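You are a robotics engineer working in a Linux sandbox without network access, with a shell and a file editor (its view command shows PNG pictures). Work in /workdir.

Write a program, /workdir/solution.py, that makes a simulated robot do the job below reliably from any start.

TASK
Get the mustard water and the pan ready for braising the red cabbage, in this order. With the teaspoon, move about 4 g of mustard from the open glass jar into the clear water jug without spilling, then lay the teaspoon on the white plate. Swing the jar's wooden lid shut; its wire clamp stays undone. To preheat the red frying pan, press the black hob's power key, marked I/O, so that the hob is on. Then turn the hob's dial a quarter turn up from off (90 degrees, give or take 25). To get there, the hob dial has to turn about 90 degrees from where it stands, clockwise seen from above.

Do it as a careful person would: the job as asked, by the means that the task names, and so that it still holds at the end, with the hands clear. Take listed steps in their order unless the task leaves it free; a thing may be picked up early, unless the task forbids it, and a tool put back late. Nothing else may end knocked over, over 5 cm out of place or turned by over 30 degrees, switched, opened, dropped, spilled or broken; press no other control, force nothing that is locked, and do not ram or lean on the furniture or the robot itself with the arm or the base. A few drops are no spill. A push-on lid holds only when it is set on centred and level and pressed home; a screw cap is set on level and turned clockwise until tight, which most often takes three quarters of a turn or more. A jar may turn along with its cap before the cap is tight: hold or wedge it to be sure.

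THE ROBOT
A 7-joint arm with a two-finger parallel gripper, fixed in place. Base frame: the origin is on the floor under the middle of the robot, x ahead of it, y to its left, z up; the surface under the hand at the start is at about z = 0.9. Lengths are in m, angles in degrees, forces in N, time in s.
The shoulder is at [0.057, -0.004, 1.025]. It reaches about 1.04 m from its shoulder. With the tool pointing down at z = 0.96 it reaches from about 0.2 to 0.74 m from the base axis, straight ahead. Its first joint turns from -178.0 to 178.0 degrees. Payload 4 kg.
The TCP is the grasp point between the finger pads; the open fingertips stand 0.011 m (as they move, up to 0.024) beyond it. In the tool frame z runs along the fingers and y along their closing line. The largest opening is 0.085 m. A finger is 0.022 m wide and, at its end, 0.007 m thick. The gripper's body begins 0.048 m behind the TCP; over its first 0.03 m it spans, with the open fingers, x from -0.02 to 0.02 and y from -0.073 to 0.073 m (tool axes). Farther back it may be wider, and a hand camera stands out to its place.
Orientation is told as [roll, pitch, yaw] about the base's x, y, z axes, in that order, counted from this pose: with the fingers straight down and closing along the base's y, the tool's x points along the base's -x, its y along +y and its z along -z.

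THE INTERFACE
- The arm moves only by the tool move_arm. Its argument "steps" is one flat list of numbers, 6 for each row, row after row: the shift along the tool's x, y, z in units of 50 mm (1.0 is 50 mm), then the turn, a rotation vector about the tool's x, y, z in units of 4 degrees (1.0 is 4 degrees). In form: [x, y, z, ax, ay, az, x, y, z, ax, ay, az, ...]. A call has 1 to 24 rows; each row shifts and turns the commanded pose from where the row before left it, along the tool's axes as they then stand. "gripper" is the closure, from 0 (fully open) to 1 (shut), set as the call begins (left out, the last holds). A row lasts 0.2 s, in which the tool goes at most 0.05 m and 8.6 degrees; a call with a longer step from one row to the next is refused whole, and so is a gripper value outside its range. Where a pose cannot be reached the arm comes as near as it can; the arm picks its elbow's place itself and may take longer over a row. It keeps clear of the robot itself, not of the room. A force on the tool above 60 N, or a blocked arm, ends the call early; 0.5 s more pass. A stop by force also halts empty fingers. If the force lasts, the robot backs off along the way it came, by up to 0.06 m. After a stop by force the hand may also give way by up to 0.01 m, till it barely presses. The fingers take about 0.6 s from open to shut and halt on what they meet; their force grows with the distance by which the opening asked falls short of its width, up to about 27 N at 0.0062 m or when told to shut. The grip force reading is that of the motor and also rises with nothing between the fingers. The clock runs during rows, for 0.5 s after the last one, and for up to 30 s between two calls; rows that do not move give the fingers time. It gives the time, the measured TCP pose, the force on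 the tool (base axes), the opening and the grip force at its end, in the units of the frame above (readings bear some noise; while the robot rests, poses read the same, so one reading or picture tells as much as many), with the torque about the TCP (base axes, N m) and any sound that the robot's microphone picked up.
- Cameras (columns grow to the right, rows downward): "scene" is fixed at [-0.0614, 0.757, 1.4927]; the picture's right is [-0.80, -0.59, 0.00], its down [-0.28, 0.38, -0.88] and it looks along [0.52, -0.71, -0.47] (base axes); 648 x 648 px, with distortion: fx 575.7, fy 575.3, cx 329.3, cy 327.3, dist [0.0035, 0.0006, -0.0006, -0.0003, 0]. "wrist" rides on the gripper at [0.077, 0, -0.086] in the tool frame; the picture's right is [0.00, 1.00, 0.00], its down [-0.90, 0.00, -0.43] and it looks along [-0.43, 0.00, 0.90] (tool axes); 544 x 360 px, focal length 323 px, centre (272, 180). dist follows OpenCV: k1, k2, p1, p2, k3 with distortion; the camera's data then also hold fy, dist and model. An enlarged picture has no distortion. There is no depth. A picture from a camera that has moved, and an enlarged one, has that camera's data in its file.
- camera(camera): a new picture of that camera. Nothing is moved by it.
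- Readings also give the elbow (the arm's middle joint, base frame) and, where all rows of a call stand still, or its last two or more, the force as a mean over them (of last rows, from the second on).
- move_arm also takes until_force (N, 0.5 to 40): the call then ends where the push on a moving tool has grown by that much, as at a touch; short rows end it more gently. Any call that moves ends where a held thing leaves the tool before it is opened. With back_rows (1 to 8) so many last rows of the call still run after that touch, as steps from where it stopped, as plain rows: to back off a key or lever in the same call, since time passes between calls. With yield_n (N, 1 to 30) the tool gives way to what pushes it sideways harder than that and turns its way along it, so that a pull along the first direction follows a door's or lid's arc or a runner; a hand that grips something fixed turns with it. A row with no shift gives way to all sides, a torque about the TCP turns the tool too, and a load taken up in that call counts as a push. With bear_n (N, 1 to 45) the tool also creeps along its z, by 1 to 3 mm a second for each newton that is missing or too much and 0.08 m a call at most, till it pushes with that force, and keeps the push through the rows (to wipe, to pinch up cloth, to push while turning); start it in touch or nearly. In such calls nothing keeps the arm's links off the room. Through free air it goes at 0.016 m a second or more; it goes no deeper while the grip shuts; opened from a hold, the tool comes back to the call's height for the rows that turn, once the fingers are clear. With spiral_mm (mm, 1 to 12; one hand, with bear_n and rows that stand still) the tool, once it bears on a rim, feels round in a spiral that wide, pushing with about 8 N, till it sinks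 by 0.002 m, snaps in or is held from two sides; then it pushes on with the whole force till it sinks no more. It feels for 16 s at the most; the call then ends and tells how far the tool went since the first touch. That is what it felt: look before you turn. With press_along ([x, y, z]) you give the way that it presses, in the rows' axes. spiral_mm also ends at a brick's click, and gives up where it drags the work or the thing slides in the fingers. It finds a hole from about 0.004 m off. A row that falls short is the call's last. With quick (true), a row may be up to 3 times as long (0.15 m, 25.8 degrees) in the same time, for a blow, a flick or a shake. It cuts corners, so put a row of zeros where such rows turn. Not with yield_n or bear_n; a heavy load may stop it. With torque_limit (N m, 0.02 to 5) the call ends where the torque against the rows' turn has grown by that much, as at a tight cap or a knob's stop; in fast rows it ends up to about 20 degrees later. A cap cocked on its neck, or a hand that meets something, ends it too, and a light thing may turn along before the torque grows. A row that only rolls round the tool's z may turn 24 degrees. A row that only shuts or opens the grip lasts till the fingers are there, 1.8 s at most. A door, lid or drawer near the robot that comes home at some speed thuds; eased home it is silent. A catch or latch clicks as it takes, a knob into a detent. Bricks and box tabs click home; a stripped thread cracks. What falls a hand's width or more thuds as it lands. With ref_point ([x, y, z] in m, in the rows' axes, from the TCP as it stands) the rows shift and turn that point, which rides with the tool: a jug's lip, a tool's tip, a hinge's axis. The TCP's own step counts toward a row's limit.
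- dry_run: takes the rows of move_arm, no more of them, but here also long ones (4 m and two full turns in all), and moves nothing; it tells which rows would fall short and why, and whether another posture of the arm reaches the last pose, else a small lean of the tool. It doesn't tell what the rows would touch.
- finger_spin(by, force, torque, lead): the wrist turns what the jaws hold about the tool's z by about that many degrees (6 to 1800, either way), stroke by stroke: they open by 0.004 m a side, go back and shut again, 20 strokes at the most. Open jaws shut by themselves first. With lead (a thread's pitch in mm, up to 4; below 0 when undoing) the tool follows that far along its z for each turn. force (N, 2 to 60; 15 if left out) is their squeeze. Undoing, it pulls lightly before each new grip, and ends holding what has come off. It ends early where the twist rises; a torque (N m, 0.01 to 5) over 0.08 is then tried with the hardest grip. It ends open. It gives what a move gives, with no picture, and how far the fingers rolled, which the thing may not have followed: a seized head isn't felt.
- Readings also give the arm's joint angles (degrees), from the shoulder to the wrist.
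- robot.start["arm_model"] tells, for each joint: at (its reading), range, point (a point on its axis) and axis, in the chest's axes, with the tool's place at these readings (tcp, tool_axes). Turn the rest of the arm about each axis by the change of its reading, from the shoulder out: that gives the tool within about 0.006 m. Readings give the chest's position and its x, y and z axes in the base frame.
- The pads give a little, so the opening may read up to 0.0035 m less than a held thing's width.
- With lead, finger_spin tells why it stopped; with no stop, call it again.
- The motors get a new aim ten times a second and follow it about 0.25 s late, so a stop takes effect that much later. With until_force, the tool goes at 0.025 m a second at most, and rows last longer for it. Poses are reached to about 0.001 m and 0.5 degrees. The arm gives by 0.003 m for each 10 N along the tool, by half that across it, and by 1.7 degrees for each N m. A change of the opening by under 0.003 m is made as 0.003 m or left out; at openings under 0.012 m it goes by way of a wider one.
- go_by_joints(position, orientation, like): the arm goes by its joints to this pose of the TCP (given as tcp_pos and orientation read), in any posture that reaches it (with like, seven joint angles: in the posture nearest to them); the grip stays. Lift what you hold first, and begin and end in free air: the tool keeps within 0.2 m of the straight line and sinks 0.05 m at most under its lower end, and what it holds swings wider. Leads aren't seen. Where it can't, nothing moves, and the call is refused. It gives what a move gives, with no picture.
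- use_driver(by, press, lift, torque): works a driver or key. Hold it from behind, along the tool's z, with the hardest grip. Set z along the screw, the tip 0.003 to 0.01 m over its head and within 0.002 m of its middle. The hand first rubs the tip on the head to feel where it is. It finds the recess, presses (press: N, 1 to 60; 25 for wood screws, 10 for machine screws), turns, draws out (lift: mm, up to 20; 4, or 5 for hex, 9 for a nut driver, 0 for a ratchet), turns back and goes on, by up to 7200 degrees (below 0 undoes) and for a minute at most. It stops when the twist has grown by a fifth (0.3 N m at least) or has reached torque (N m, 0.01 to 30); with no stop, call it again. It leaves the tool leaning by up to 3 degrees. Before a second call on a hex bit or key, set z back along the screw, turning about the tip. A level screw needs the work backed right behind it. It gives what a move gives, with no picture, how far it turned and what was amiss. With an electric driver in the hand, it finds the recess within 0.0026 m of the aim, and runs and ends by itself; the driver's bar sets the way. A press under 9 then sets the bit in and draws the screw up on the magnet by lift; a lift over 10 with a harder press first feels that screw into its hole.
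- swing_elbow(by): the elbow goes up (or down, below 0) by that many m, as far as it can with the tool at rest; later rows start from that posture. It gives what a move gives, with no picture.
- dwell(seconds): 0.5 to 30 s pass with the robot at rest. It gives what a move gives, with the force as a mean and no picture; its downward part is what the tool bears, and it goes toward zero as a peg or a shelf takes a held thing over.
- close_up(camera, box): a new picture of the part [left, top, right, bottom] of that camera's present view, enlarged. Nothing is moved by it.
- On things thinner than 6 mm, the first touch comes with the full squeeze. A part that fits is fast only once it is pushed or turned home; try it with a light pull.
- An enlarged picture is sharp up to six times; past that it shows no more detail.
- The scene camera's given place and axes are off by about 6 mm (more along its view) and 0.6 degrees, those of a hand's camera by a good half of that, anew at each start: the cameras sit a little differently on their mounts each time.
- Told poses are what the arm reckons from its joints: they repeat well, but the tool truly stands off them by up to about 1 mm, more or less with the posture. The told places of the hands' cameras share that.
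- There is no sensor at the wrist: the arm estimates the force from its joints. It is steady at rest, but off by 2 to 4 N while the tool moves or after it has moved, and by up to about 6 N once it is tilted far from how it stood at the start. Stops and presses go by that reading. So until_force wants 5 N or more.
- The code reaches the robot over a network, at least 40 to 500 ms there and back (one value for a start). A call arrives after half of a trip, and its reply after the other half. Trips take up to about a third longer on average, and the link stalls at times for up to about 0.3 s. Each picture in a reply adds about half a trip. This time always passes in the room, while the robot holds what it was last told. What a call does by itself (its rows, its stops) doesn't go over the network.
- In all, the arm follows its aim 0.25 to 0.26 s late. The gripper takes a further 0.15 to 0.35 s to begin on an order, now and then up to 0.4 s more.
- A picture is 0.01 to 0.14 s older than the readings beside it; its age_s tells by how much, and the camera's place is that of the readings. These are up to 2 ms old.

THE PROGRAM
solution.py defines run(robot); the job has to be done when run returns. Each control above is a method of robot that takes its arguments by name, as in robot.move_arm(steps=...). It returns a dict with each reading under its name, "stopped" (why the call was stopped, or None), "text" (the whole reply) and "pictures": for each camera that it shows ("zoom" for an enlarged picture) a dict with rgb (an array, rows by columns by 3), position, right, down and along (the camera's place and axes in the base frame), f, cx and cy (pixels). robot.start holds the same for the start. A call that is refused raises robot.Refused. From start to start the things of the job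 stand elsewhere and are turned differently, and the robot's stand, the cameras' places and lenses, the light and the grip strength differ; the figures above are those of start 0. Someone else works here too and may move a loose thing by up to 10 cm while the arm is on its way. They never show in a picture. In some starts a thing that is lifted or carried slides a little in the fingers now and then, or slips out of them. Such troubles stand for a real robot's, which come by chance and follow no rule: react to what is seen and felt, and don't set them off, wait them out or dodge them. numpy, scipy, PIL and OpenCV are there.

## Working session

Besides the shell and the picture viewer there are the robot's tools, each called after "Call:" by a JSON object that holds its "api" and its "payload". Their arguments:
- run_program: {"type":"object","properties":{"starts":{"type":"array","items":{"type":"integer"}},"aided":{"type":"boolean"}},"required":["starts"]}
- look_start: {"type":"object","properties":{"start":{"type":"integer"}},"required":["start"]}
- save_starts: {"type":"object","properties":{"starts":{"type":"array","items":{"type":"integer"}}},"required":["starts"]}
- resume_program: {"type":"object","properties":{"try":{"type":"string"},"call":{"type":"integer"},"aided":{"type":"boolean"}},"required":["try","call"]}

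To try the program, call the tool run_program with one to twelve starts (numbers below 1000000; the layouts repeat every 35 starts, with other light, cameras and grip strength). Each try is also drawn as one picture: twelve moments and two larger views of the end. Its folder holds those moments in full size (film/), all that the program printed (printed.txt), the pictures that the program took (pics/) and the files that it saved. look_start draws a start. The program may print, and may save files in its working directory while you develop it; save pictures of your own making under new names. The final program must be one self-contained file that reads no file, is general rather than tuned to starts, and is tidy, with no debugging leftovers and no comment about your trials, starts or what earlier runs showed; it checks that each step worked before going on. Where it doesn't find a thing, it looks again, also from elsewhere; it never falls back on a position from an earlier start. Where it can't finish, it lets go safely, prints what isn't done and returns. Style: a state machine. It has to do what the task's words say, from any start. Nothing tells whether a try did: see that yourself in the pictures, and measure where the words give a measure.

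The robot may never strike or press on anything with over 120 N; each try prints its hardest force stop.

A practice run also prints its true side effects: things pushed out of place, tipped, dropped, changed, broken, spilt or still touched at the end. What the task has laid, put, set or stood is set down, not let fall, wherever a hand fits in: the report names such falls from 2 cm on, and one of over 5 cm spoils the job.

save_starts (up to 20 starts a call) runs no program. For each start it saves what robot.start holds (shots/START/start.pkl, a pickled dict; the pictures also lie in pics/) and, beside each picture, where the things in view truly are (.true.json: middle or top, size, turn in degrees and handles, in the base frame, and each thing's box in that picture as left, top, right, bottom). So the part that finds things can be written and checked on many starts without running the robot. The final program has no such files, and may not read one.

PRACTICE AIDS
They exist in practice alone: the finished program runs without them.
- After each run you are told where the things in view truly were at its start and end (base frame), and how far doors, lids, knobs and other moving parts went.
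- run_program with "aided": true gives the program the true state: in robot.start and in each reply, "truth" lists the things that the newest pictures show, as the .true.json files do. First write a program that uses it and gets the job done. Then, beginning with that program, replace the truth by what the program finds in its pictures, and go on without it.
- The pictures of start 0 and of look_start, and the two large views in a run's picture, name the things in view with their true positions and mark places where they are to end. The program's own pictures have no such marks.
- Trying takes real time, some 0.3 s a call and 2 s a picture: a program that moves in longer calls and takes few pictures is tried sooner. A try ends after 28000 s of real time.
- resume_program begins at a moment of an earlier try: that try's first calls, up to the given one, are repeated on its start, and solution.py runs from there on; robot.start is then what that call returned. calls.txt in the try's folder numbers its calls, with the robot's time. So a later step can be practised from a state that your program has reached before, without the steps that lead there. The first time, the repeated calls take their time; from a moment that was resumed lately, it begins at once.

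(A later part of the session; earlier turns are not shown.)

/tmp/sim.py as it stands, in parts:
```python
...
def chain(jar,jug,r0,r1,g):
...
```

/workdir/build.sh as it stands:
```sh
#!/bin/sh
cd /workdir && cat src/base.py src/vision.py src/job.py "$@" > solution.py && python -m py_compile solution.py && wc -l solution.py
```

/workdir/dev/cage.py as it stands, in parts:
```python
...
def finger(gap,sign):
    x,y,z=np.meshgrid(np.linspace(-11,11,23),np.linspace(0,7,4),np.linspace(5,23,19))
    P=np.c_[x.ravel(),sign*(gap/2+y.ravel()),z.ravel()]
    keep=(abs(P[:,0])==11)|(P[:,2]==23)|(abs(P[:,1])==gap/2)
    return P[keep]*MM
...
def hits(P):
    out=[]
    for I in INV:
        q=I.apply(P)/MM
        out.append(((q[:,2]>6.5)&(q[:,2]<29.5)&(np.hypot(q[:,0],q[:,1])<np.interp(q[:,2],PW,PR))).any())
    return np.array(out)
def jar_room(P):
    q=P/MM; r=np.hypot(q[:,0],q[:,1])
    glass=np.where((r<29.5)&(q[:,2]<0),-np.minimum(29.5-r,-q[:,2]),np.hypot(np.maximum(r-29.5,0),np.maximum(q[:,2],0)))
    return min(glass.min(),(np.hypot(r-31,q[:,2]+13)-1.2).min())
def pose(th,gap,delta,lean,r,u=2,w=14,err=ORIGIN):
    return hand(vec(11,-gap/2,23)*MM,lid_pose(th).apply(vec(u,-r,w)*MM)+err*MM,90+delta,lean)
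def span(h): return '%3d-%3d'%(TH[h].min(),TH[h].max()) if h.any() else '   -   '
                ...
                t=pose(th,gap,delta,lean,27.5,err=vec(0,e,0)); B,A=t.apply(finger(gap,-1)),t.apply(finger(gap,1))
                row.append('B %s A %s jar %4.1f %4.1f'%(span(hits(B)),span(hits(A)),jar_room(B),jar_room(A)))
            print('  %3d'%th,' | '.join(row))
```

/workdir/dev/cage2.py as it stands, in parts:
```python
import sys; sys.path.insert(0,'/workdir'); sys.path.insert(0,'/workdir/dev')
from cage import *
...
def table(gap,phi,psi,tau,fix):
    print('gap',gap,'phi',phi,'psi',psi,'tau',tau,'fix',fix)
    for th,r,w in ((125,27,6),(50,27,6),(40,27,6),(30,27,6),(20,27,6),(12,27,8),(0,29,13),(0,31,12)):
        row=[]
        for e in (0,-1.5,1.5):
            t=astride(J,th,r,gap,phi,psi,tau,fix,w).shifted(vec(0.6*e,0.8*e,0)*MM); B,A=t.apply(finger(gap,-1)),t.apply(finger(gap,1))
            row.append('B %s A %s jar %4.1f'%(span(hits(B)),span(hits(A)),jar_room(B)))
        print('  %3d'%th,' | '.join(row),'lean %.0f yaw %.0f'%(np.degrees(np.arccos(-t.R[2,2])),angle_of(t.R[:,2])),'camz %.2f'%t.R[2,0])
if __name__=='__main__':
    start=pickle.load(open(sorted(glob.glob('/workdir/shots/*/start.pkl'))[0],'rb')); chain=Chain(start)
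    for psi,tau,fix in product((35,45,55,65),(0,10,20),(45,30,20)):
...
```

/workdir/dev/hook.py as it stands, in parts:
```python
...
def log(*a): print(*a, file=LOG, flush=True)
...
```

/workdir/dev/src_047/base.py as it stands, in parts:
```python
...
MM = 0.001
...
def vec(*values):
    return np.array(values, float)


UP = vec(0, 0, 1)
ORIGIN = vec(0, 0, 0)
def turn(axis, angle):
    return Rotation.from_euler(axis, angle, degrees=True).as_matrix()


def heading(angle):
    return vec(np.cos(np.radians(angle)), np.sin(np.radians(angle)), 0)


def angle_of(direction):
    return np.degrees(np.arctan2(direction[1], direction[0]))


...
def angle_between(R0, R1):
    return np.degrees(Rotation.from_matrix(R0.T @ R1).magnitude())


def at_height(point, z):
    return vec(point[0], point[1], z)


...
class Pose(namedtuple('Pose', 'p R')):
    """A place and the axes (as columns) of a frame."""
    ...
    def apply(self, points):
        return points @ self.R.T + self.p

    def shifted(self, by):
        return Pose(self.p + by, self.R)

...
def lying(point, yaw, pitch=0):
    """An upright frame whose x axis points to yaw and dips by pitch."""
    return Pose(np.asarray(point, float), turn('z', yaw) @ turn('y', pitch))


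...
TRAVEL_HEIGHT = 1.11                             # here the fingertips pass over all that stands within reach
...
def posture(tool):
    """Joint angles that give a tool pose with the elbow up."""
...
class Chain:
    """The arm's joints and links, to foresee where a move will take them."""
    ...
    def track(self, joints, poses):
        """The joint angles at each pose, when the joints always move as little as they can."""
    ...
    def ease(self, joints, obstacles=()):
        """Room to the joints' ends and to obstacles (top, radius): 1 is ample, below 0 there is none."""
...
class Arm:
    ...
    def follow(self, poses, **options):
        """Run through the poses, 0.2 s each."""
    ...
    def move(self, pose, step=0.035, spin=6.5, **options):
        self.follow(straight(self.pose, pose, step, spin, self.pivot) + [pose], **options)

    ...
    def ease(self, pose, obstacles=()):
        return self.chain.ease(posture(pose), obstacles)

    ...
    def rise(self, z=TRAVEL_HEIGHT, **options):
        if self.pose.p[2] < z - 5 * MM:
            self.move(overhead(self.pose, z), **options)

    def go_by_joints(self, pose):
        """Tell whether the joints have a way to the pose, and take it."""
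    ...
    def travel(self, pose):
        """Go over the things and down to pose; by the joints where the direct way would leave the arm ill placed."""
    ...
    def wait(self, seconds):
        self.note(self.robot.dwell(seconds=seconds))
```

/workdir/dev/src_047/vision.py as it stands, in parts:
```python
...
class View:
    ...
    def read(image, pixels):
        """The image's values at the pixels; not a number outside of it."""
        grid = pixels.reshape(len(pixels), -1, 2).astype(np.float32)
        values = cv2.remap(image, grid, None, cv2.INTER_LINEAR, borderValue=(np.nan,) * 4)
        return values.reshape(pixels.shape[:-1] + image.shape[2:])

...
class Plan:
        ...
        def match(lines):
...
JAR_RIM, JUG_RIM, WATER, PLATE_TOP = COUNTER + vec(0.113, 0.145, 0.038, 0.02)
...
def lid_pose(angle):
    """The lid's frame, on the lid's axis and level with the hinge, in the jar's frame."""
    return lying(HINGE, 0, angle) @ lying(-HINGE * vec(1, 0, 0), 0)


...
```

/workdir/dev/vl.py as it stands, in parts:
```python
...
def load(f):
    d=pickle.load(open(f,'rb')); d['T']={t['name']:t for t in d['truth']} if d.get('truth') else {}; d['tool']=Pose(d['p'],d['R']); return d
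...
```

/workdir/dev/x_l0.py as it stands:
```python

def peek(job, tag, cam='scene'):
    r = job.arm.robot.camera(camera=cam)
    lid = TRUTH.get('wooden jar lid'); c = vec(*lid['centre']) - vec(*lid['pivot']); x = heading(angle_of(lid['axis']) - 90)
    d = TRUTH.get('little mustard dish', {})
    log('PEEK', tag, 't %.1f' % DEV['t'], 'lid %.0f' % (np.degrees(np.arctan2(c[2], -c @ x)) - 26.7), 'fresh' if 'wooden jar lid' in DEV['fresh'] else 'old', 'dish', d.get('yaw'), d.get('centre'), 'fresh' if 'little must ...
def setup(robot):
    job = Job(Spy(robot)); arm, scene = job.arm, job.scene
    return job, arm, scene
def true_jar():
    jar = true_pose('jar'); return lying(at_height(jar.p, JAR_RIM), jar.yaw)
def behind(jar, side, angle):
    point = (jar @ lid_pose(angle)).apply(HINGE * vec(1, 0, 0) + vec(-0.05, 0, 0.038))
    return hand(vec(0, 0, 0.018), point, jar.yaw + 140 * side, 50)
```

```bash
cd /workdir && python3 - <<'E'
import sys; sys.path.insert(0,'dev')
from cage2 import *
table(28,55,45,15,45); table(28,55,45,15,35); table(26,50,45,20,40)
E
```

```text
gap 28 phi 55 psi 45 tau 15 fix 45
  125 B  90-119 A 129-149 jar 54.5 | B  89-119 A 128-149 jar 54.3 | B  90-120 A 130-149 jar 54.8 lean 66 yaw 131 camz 0.58
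   50 B  15- 44 A  54- 80 jar 25.4 | B  15- 43 A  53- 78 jar 25.6 | B  14- 45 A  55- 82 jar 25.3 lean 46 yaw 71 camz 0.54
   40 B   4- 34 A  43- 71 jar 18.6 | B   5- 34 A  42- 70 jar 18.9 | B   3- 36 A  44- 72 jar 18.5 lean 48 yaw 66 camz 0.50
   30 B   0- 25 A  26- 65 jar 10.5 | B   0- 24 A  25- 63 jar 11.0 | B   0- 26 A  27- 67 jar 10.2 lean 48 yaw 66 camz 0.50
   20 B   0- 15 A   6- 53 jar  3.6 | B   0- 14 A   6- 52 jar  4.7 | B   0- 16 A   6- 54 jar  2.6 lean 48 yaw 66 camz 0.50
   12 B   0-  9 A   0- 47 jar  0.3 | B   0-  8 A   0- 46 jar  1.4 | B   0- 10 A   0- 47 jar -0.5 lean 48 yaw 66 camz 0.50
    0 B   0-  0 A   0- 38 jar -0.4 | B    -    A   0- 37 jar  1.0 | B   0-  1 A   0- 39 jar -1.5 lean 48 yaw 66 camz 0.50
    0 B    -    A   0- 36 jar  1.5 | B    -    A   0- 34 jar  2.9 | B    -    A   0- 37 jar  0.1 lean 48 yaw 66 camz 0.50
gap 28 phi 55 psi 45 tau 15 fix 35
  125 B  90-119 A 129-149 jar 54.5 | B  89-119 A 128-149 jar 54.3 | B  90-120 A 130-149 jar 54.8 lean 66 yaw 131 camz 0.58
   50 B  15- 44 A  54- 80 jar 25.4 | B  15- 43 A  53- 78 jar 25.6 | B  14- 45 A  55- 82 jar 25.3 lean 46 yaw 71 camz 0.54
   40 B   5- 34 A  44- 70 jar 19.2 | B   6- 34 A  43- 68 jar 19.4 | B   4- 35 A  45- 72 jar 19.0 lean 50 yaw 62 camz 0.45
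   30 B   0- 24 A  33- 61 jar 11.5 | B   0- 24 A  32- 60 jar 11.9 | B   0- 25 A  33- 63 jar 11.3 lean 53 yaw 59 camz 0.41
   20 B   0- 15 A  16- 55 jar  3.7 | B   0- 14 A  16- 53 jar  4.6 | B   0- 16 A  16- 57 jar  2.8 lean 53 yaw 59 camz 0.41
   12 B   0-  8 A   4- 48 jar  0.4 | B   0-  8 A   4- 47 jar  1.5 | B   0-  9 A   4- 49 jar -0.5 lean 53 yaw 59 camz 0.41
    0 B   0-  0 A   0- 37 jar -0.5 | B    -    A   0- 36 jar  0.9 | B   0-  0 A   0- 38 jar -1.8 lean 53 yaw 59 camz 0.41
    0 B    -    A   0- 35 jar  1.4 | B    -    A   0- 34 jar  2.9 | B    -    A   0- 36 jar -0.0 lean 53 yaw 59 camz 0.41
gap 26 phi 50 psi 45 tau 20 fix 40
  125 B  91-119 A 126-149 jar 54.6 | B  91-119 A 126-149 jar 54.4 | B  91-120 A 127-149 jar 54.8 lean 70 yaw 135 camz 0.58
   50 B  16- 44 A  51- 80 jar 25.3 | B  17- 43 A  51- 79 jar 25.5 | B  15- 46 A  52- 82 jar 25.0 lean 43 yaw 76 camz 0.54
   40 B   6- 34 A  41- 70 jar 19.2 | B   7- 33 A  41- 69 jar 19.5 | B   5- 35 A  42- 73 jar 18.9 lean 46 yaw 66 camz 0.45
   30 B   0- 24 A  25- 64 jar 11.5 | B   0- 24 A  25- 62 jar 12.1 | B   0- 26 A  26- 66 jar 10.9 lean 46 yaw 66 camz 0.45
   20 B   0- 15 A   6- 52 jar  4.7 | B   0- 14 A   6- 51 jar  5.7 | B   0- 16 A   5- 54 jar  3.7 lean 46 yaw 66 camz 0.45
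   12 B   0-  9 A   0- 45 jar  1.3 | B   0-  8 A   0- 45 jar  2.3 | B   0- 10 A   0- 46 jar  0.2 lean 46 yaw 66 camz 0.45
    0 B   0-  0 A   0- 37 jar -0.3 | B    -    A   0- 36 jar  1.1 | B   0-  1 A   0- 38 jar -1.3 lean 46 yaw 66 camz 0.45
    0 B    -    A   0- 34 jar  1.5 | B    -    A   0- 33 jar  3.0 | B    -    A   0- 36 jar  0.0 lean 46 yaw 66 camz 0.45
```

```bash
cd /workdir && cat > dev/x_l2.py <<'E'
GAP = 0.030
def astride(jar, side, angle, radius=27, level=9):
    lid = jar @ lid_pose(angle)
    along = (jar @ lid_pose(max(angle, 45))).R @ turn('z', 45 * side) @ turn('y', 15)[:, 0]
    across = side * np.cross(lid.R[:, 2], along); across /= np.linalg.norm(across)
    R = np.c_[across, np.cross(along, across), along]
    point = lid.apply((radius * heading(-120 * side) + level * UP) * MM)
    return Pose(point - R @ vec(0, -side * GAP / 2, 0.023), R)
E
cat > dev/cage3.py <<'E'
import sys; sys.path.insert(0,'/workdir'); sys.path.insert(0,'/workdir/dev')
from cage import *
import pickle,glob
exec(open('/workdir/dev/x_l2.py').read())
J=Pose(ORIGIN,np.eye(3))
for th,r,w in ((125,45,4),(125,35,4),(125,27,4),(50,27,4),(40,27,6),(30,27,8),(20,27,10),(12,27,12),(6,27,12),(0,28,16.5),(0,30,14.5),(0,32,12.5),(0,34,11.5)):
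    row=[]
    for e in (0,-1.5,1.5):
        t=astride(J,1,th,r,w).shifted(vec(0.5*e,0.87*e,0)*MM); B,A=t.apply(finger(30,-1)),t.apply(finger(30,1))
        row.append('B %s A %s jar %4.1f'%(span(hits(B)),span(hits(A)),jar_room(B)))
    print('  %3d'%th,' | '.join(row),'lean %.0f yaw %.0f'%(np.degrees(np.arccos(-t.R[2,2])),angle_of(t.R[:,2])),'camz %.2f'%t.R[2,0])
start=pickle.load(open(sorted(glob.glob('/workdir/shots/*/start.pkl'))[0],'rb')); chain=Chain(start)
for xy in ((0.65,0.15),(0.65,0.35),(0.7,0.3),(0.7,0.45),(0.6,0.3),(0.75,0.4),(0.57,0.25),(0.78,0.45)):
    out=[]
    for dy in (0,-20,20):
        jar=lying(vec(*xy,JAR_RIM),-75.5+dy); P=[astride(jar,1,a) for a in range(125,-1,-5)]
        Q=chain.track(posture(P[0]),P); out.append(min(chain.ease(q) for q in Q))
    print(xy,np.round(out,1),Q[0],Q[-1])
E
python3 dev/cage3.py
```

```text
  125 B    -    A    -    jar 67.5 | B    -    A    -    jar 67.6 | B    -    A    -    jar 67.4 lean 66 yaw 131 camz 0.58
  125 B  99-112 A 129-146 jar 59.4 | B 100-108 A 128-144 jar 59.4 | B  98-114 A 129-148 jar 59.4 lean 66 yaw 131 camz 0.58
  125 B  87-118 A 129-149 jar 53.2 | B  87-117 A 128-149 jar 53.1 | B  87-119 A 130-149 jar 53.3 lean 66 yaw 131 camz 0.58
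   50 B  12- 43 A  54- 82 jar 23.5 | B  13- 42 A  53- 80 jar 23.7 | B  11- 45 A  55- 83 jar 23.3 lean 46 yaw 71 camz 0.54
   40 B   5- 35 A  45- 74 jar 18.9 | B   6- 34 A  45- 73 jar 19.1 | B   3- 36 A  46- 75 jar 18.7 lean 48 yaw 66 camz 0.46
   30 B   0- 27 A  36- 72 jar 14.0 | B   0- 26 A  36- 69 jar 14.4 | B   0- 27 A  37- 72 jar 13.8 lean 48 yaw 66 camz 0.38
   20 B   0- 18 A  27- 63 jar  8.9 | B   0- 17 A  26- 62 jar  9.6 | B   0- 19 A  27- 64 jar  8.5 lean 48 yaw 66 camz 0.27
   12 B   0- 12 A  19- 57 jar  5.2 | B   0- 11 A  19- 56 jar  5.9 | B   0- 13 A  20- 57 jar  4.6 lean 48 yaw 66 camz 0.18
    6 B   0-  6 A  12- 50 jar  1.5 | B   0-  5 A  12- 50 jar  2.5 | B   0-  7 A  12- 51 jar  0.2 lean 48 yaw 66 camz 0.09
    0 B   0-  4 A   9- 46 jar  1.8 | B   0-  3 A   9- 45 jar  3.1 | B   0-  6 A  10- 47 jar  1.0 lean 48 yaw 66 camz 0.00
    0 B   0-  0 A   8- 44 jar  2.0 | B    -    A   7- 43 jar  3.1 | B   0-  2 A   8- 45 jar  0.8 lean 48 yaw 66 camz 0.00
    0 B    -    A   6- 42 jar  2.4 | B    -    A   6- 41 jar  3.8 | B    -    A   6- 43 jar  1.0 lean 48 yaw 66 camz 0.00
    0 B    -    A   5- 40 jar  4.3 | B    -    A   5- 39 jar  5.8 | B    -    A   5- 41 jar  2.8 lean 48 yaw 66 camz 0.00
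(0.65, 0.15) [1. 1. 1.] [-22.8  48.3   0.   67.7 -64.5  86.8  66.7] [ 31.7  13.2  17.5 114.9   2.8   4.4  81.7]
(0.65, 0.35) [ 1.  -0.2  1. ] [ -3.2  42.7   0.   79.5 -74.   68.7  66.3] [69.6 28.5 40.1 97.1 12.8 17.  49.7]
(0.7, 0.3) [1. 1. 1.] [ -7.7  49.5   0.   65.1 -69.9  74.8  60. ] [55.8 28.2 33.  95.3  4.  14.5 64.9]
(0.7, 0.45) [ 1.  -2.3  1. ] [  6.5  49.4   0.   65.5 -74.4  62.4  56. ] [67.1 41.7 39.2 73.9  0.6 28.9 54.8]
(0.6, 0.3) [1.  0.3 1. ] [ -9.2  37.7   0.   89.8 -72.9  71.9  73.1] [ 74.   19.6  41.7 110.1  35.5  13.7  30.1]
(0.75, 0.4) [ 1.  -1.3  1. ] [  1.7  56.3  -0.   50.6 -69.9  69.2  49.3] [57.4 41.1 34.5 73.2 -2.6 26.4 63.5]
(0.57, 0.25) [1.  0.2 1. ] [-15.6  35.7   0.   93.8 -69.9  76.   76.8] [ 61.3  10.6  26.  118.8  65.1  16.6   5.3]
(0.78, 0.45) [  0.7 -22.3   0.9] [  5.8  62.7  -0.   36.6 -67.5  68.2  40.1] [55.8 48.8 34.9 57.7 -5.3 34.8 62.3]
```

```bash
cd /workdir && cat > dev/x_l3.py <<'E'
LID_WAY = [((125, 27, 6), 5), ((60, 27, 6), 33), ((45, 27, 6), 10), ((30, 27, 12), 8), ((6, 27, 12), 16), ((0, 34, 10.5), 14)]
def run(robot):
    job, arm, scene = setup(robot); jar = true_jar(); side = 1
    outside = astride(jar, side, 125, 55, 6)
    arm.travel(Pose(at_height(outside.p, TRAVEL_HEIGHT), outside.R))
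    peek(job, 'before', 'wrist'); jar = true_jar(); last = (125, 55, 6)
    arm.move(astride(jar, side, *last), step=0.02, gripper=1 - GAP / 0.085)
    for station, rows in LID_WAY:
        arm.follow([astride(jar, side, *s) for s in np.linspace(last, station, rows + 1)[1:]]); last = station
        t = astride(jar, side, *last); log('err', (arm.pose.p - t.p) * 1000, angle_between(arm.pose.R, t.R))
        peek(job, last, 'wrist')
    arm.move(arm.pose.shifted(-0.035 * arm.pose.R[:, 2]), step=0.008)
    arm.rise(gripper=0.0)
    arm.wait(3); peek(job, 'end')
E
./build.sh dev/hook.py dev/x_l0.py dev/x_l2.py dev/x_l3.py
```

```text
1672 solution.py
```

Call:
{"api": "run_program", "payload": {"starts": [805], "aided": true}}

```text
start 805: the program ran to its end; ended at 40 s after 21 calls; force stops 0; side effects: none; picture: runs/070_start805/film.png
truly, at the start (base frame, m): teaspoon middle [0.26, 0.294, 0.907], turned -101.0 degrees; clip-top mustard jar middle [0.65, 0.351, 0.957], turned -76.0 degrees; water jug middle [0.329, 0.067, 0.972], turned -115.0 degrees; side plate middle [0.344, -0.195, 0.91], turned 3.0 degrees; wooden jar lid middle [0.67, 0.272, 1.022], turned to 125.0 degrees (shut 0.0, open 125.0); hob power key middle [0.587, -0.145, 0.952], slid to -0.0 (shut 0.0, open 0.002); hob dial middle [0.587, -0.335, 0.965], turned to 0.0 degrees (shut 0.0, open 235.0); silicone turner middle [0.647, -0.015, 0.908], turned 180.0 degrees
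truly, at the end (base frame, m): teaspoon middle [0.26, 0.294, 0.907], turned -101.0 degrees; clip-top mustard jar middle [0.65, 0.351, 0.957], turned -74.0 degrees; water jug middle [0.329, 0.067, 0.972], turned -115.0 degrees; side plate middle [0.344, -0.195, 0.91], turned 3.0 degrees; wooden jar lid middle [0.65, 0.35, 1.021], turned to -0.0 degrees (shut 0.0, open 125.0); hob power key middle [0.587, -0.145, 0.952], slid to -0.0 (shut 0.0, open 0.002); hob dial middle [0.587, -0.335, 0.965], turned to 0.0 degrees (shut 0.0, open 235.0); wire clamp lever middle [0.635, 0.401, 1.017], turned to 153.5 degrees (shut 0.0, open 155.0); wire clamp loop middle [0.632, 0.412, 1.006], turned to 235.0 degrees (shut 0.0, open 235.0); wire clamp bow middle [0.627, 0.426, 1.006], slid to -0.0 (shut 0.0, open 0.009); heap of mustard middle [0.601, 0.301, 0.927]; little mustard dish middle [0.601, 0.301, 0.918], turned -42.0 degrees; burlap cloth middle [0.664, 0.329, 0.901], its own corners [[0.467, 0.436, 0.901], [0.617, 0.109, 0.901], [0.862, 0.222, 0.901], [0.715, 0.55, 0.901]], 100% lying open; frankfurter sausage middle [0.65, 0.247, 0.927]; hot dog bun middle [0.656, 0.24, 0.931]; silicone turner middle [0.647, -0.015, 0.908], turned 180.0 degrees
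truly, parts that move: wooden jar lid turns from 0 (shut) to 125 (open) degrees: 125 at the start, -0 to 125 on the way, -0 at the end; hob power key slides from 0 (shut) to 2 (open) mm: -0 at the start, -0 to -0 on the way, -0 at the end; hob dial turns from 0 (shut) to 235 (open) degrees: 0 at the start, 0 to 0 on the way, 0 at the end; wire clamp lever turns from 0 (shut) to 155 (open) degrees: 155 at the start, 153.5 to 155 on the way, 153.5 at the end; wire clamp loop turns from 0 (shut) to 235 (open) degrees: 235 at the start, 235 to 235 on the way, 235 at the end; wire clamp bow slides from 0 (shut) to 9 (open) mm: -0 at the start, -0 to -0 on the way, -0 at the end
```

```bash
cd /workdir && cp final_047.py solution.py; R=$(ls -d runs/* | tail -1); cat $R/log.txt; python3 - $R <<'E'
from PIL import Image; import sys,glob
fs=sorted(glob.glob(sys.argv[1]+'/pics/*_wrist.png')); print(fs)
import json
E
```

```text
    move t 5.6 [0.5828, 0.1328, 1.1303] q [14, 1, -1, 111, 11, 16, -60] w 0.0853 F [0.2, -1.3, 0.2]  
    move t 9.2 [0.6186, 0.2298, 1.1104] q [-40, 32, -58, 103, -61, 23, 53] w 0.0853 F [-0.4, -0.9, 1.0]  
PEEK before t 9.2 lid 126 fresh dish -92.0 [0.595, 0.293, 0.918] fresh jar [0.65, 0.351, 0.957] -76.0
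    move t 10.7 [0.6193, 0.2293, 1.0531] q [-42, 44, -66, 108, -67, 11, 69] w 0.0299 F [2.0, -0.7, 1.4]  
    move t 12.2 [0.6396, 0.2436, 1.0408] q [-38, 47, -65, 105, -66, 8, 70] w 0.0299 F [0.7, -0.9, 0.6]  
err [-0.5779  0.1243 -0.4608] 0.445045524791879
PEEK (125, 27, 6) t 12.2 lid 126 fresh dish -92.0 [0.595, 0.293, 0.918] fresh jar [0.65, 0.351, 0.957] -76.0
    move t 17.8 [0.6284, 0.2904, 1.0735] q [39, 18, 14, 95, -5, 22, 2] w 0.0299 F [0.6, -1.3, 0.4]  
    move t 20.1 [0.6217, 0.3125, 1.0727] q [62, 24, 32, 89, 16, 31, -15] w 0.0299 F [0.9, -0.9, -0.9]  
err [-0.6574 -0.1194 -0.1197] 0.3331114516165428
PEEK (60, 27, 6) t 20.1 lid 66 fresh dish -101.0 [0.594, 0.293, 0.918] fresh jar [0.649, 0.35, 0.957] -75.0
    move t 22.8 [0.6179, 0.3295, 1.0681] q [72, 32, 40, 85, 26, 39, -20] w 0.0299 F [1.0, -0.3, -0.7]  
err [ 0.0889 -0.7587  0.5571] 0.5138661502273849
PEEK (45, 27, 6) t 22.8 lid 48 fresh dish -101.0 [0.594, 0.293, 0.918] fresh jar [0.649, 0.35, 0.957] -75.0
    move t 25.1 [0.6182, 0.3393, 1.0623] q [70, 32, 36, 83, 28, 41, -10] w 0.0299 F [0.5, -0.1, 0.3]  
err [ 0.538   0.0899 -1.4097] 0.40679439920880234
PEEK (30, 27, 12) t 25.1 lid 30 fresh dish -103.0 [0.594, 0.293, 0.918] fresh jar [0.649, 0.35, 0.957] -75.0
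    move t 29.0 [0.6167, 0.3566, 1.0457] q [67, 34, 30, 82, 33, 42, 7] w 0.0299 F [-0.5, -0.5, 0.1]  
err [-0.2284  0.5289  0.6265] 0.6200118337986845
PEEK (6, 27, 12) t 29.0 lid 8 fresh dish -51.0 [0.601, 0.302, 0.919] fresh jar [0.65, 0.351, 0.957] -74.0
    move t 32.5 [0.6098, 0.3612, 1.0374] q [69, 34, 30, 83, 34, 41, 11] w 0.0299 F [0.6, -0.5, 0.7]  ['heard: thud']
err [-0.3697 -0.0663 -0.607 ] 0.3105833102447564
PEEK (0, 34, 10.5) t 32.5 lid -0 fresh dish -42.0 [0.601, 0.301, 0.918] fresh jar [0.65, 0.351, 0.957] -74.0
    move t 34.4 [0.5842, 0.3654, 1.0615] q [72, 31, 30, 84, 35, 45, 11] w 0.0299 F [1.0, -0.6, -2.2]  
    move t 36.0 [0.5837, 0.3649, 1.1093] q [71, 28, 28, 78, 33, 51, 16] w 0.0853 F [0.9, -0.1, -1.5]  
    dwel t 39.6 [0.5837, 0.3649, 1.1093] q [71, 28, 28, 78, 33, 51, 16] w 0.0853 F [0.9, -0.1, -1.5]  
PEEK end t 39.6 lid -0 fresh dish -42.0 [0.601, 0.301, 0.918] fresh jar [0.65, 0.351, 0.957] -74.0
['runs/070_start805/pics/000_wrist.png', 'runs/070_start805/pics/004_wrist.png', 'runs/070_start805/pics/008_wrist.png', 'runs/070_start805/pics/012_wrist.png', 'runs/070_start805/pics/015_wrist.png', 'runs/070_start805/pics/017_wrist.png', 'runs/070_start805/pics/020_wrist.png', 'runs/070_start805/pics/022_wrist.png']
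```

```bash
cd /workdir && python3 - <<'E'
from PIL import Image; import glob
fs=sorted(glob.glob('runs/070_start805/pics/*_wrist.png'))[1:]
M=Image.new('RGB',(544*3,360*2+360))
for k,f in enumerate(fs): M.paste(Image.open(f).convert('RGB'),(544*(k%3),360*(k//3)))
M.save('view/a.png')
E
```

```text
(no output)
```

View /workdir/view/a.png

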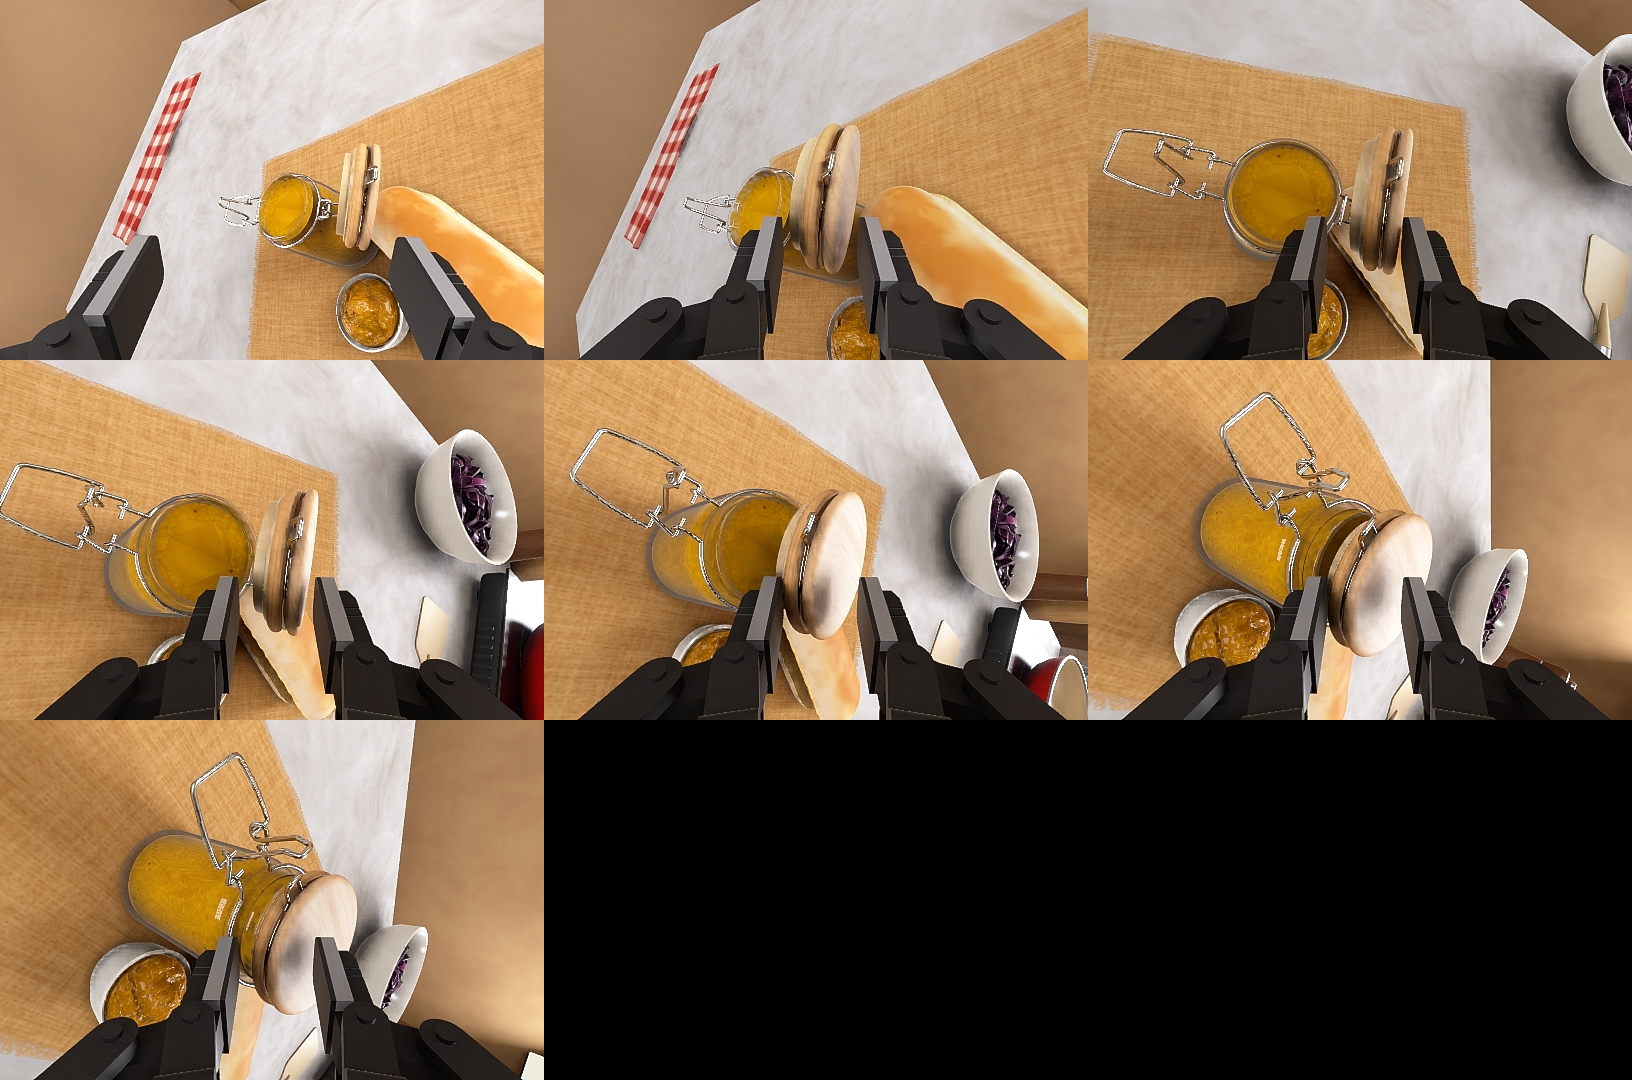

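```bash
cd /workdir && cat > dev/x_l3.py <<'E'
LID_WAY = [((125, 27, 6), 5), ((60, 27, 6), 20), ((45, 27, 6), 8), ((30, 27, 12), 5), ((6, 27, 12), 8), ((0, 34, 10.5), 14)]
def run(robot):
    job, arm, scene = setup(robot); jar = true_jar(); side = 1
    outside = astride(jar, side, 125, 55, 6)
    above = Pose(at_height(outside.p, TRAVEL_HEIGHT + 0.05), outside.R)
    arm.go_by_joints(above); arm.move(Pose(at_height(outside.p, TRAVEL_HEIGHT), outside.R))
    peek(job, 'before', 'wrist'); jar = true_jar(); last = (125, 55, 6)
    arm.move(astride(jar, side, *last), step=0.02, gripper=1 - GAP / 0.085)
    for station, rows in LID_WAY:
        arm.follow([astride(jar, side, *s) for s in np.linspace(last, station, rows + 1)[1:]]); last = station
        if last[0] < 125: peek(job, last[0], 'wrist')
    arm.move(arm.pose.shifted(-0.035 * arm.pose.R[:, 2]), step=0.008)
    arm.rise(gripper=0.0)
    arm.wait(3); peek(job, 'end')
E
cat > dev/lidsum.py <<'E'
import sys,glob,re
for r in sorted(glob.glob('/workdir/runs/%s*'%sys.argv[1])):
    out=[]
    for l in open(r+'/log.txt'):
        m=re.match(r'PEEK (\S+) t \S+ lid (\S+) \w+ dish (\S+) .*?(fresh|old) jar .*\] (\S+)',l)
        if m: out.append('%s:L%s D%s%s J%s'%(m[1],m[2],m[3][:-2],'?' if m[4]=='old' else '',m[5][:-2]))
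        elif 'thud' in l: out.append('THUD')
        elif l.startswith(('VAR','TROUBLE')): out.append(l.strip())
    print(r[-3:],' | '.join(out))
E
./build.sh dev/hook.py dev/x_l0.py dev/x_l2.py dev/x_l3.py
```

```text
1672 solution.py
```

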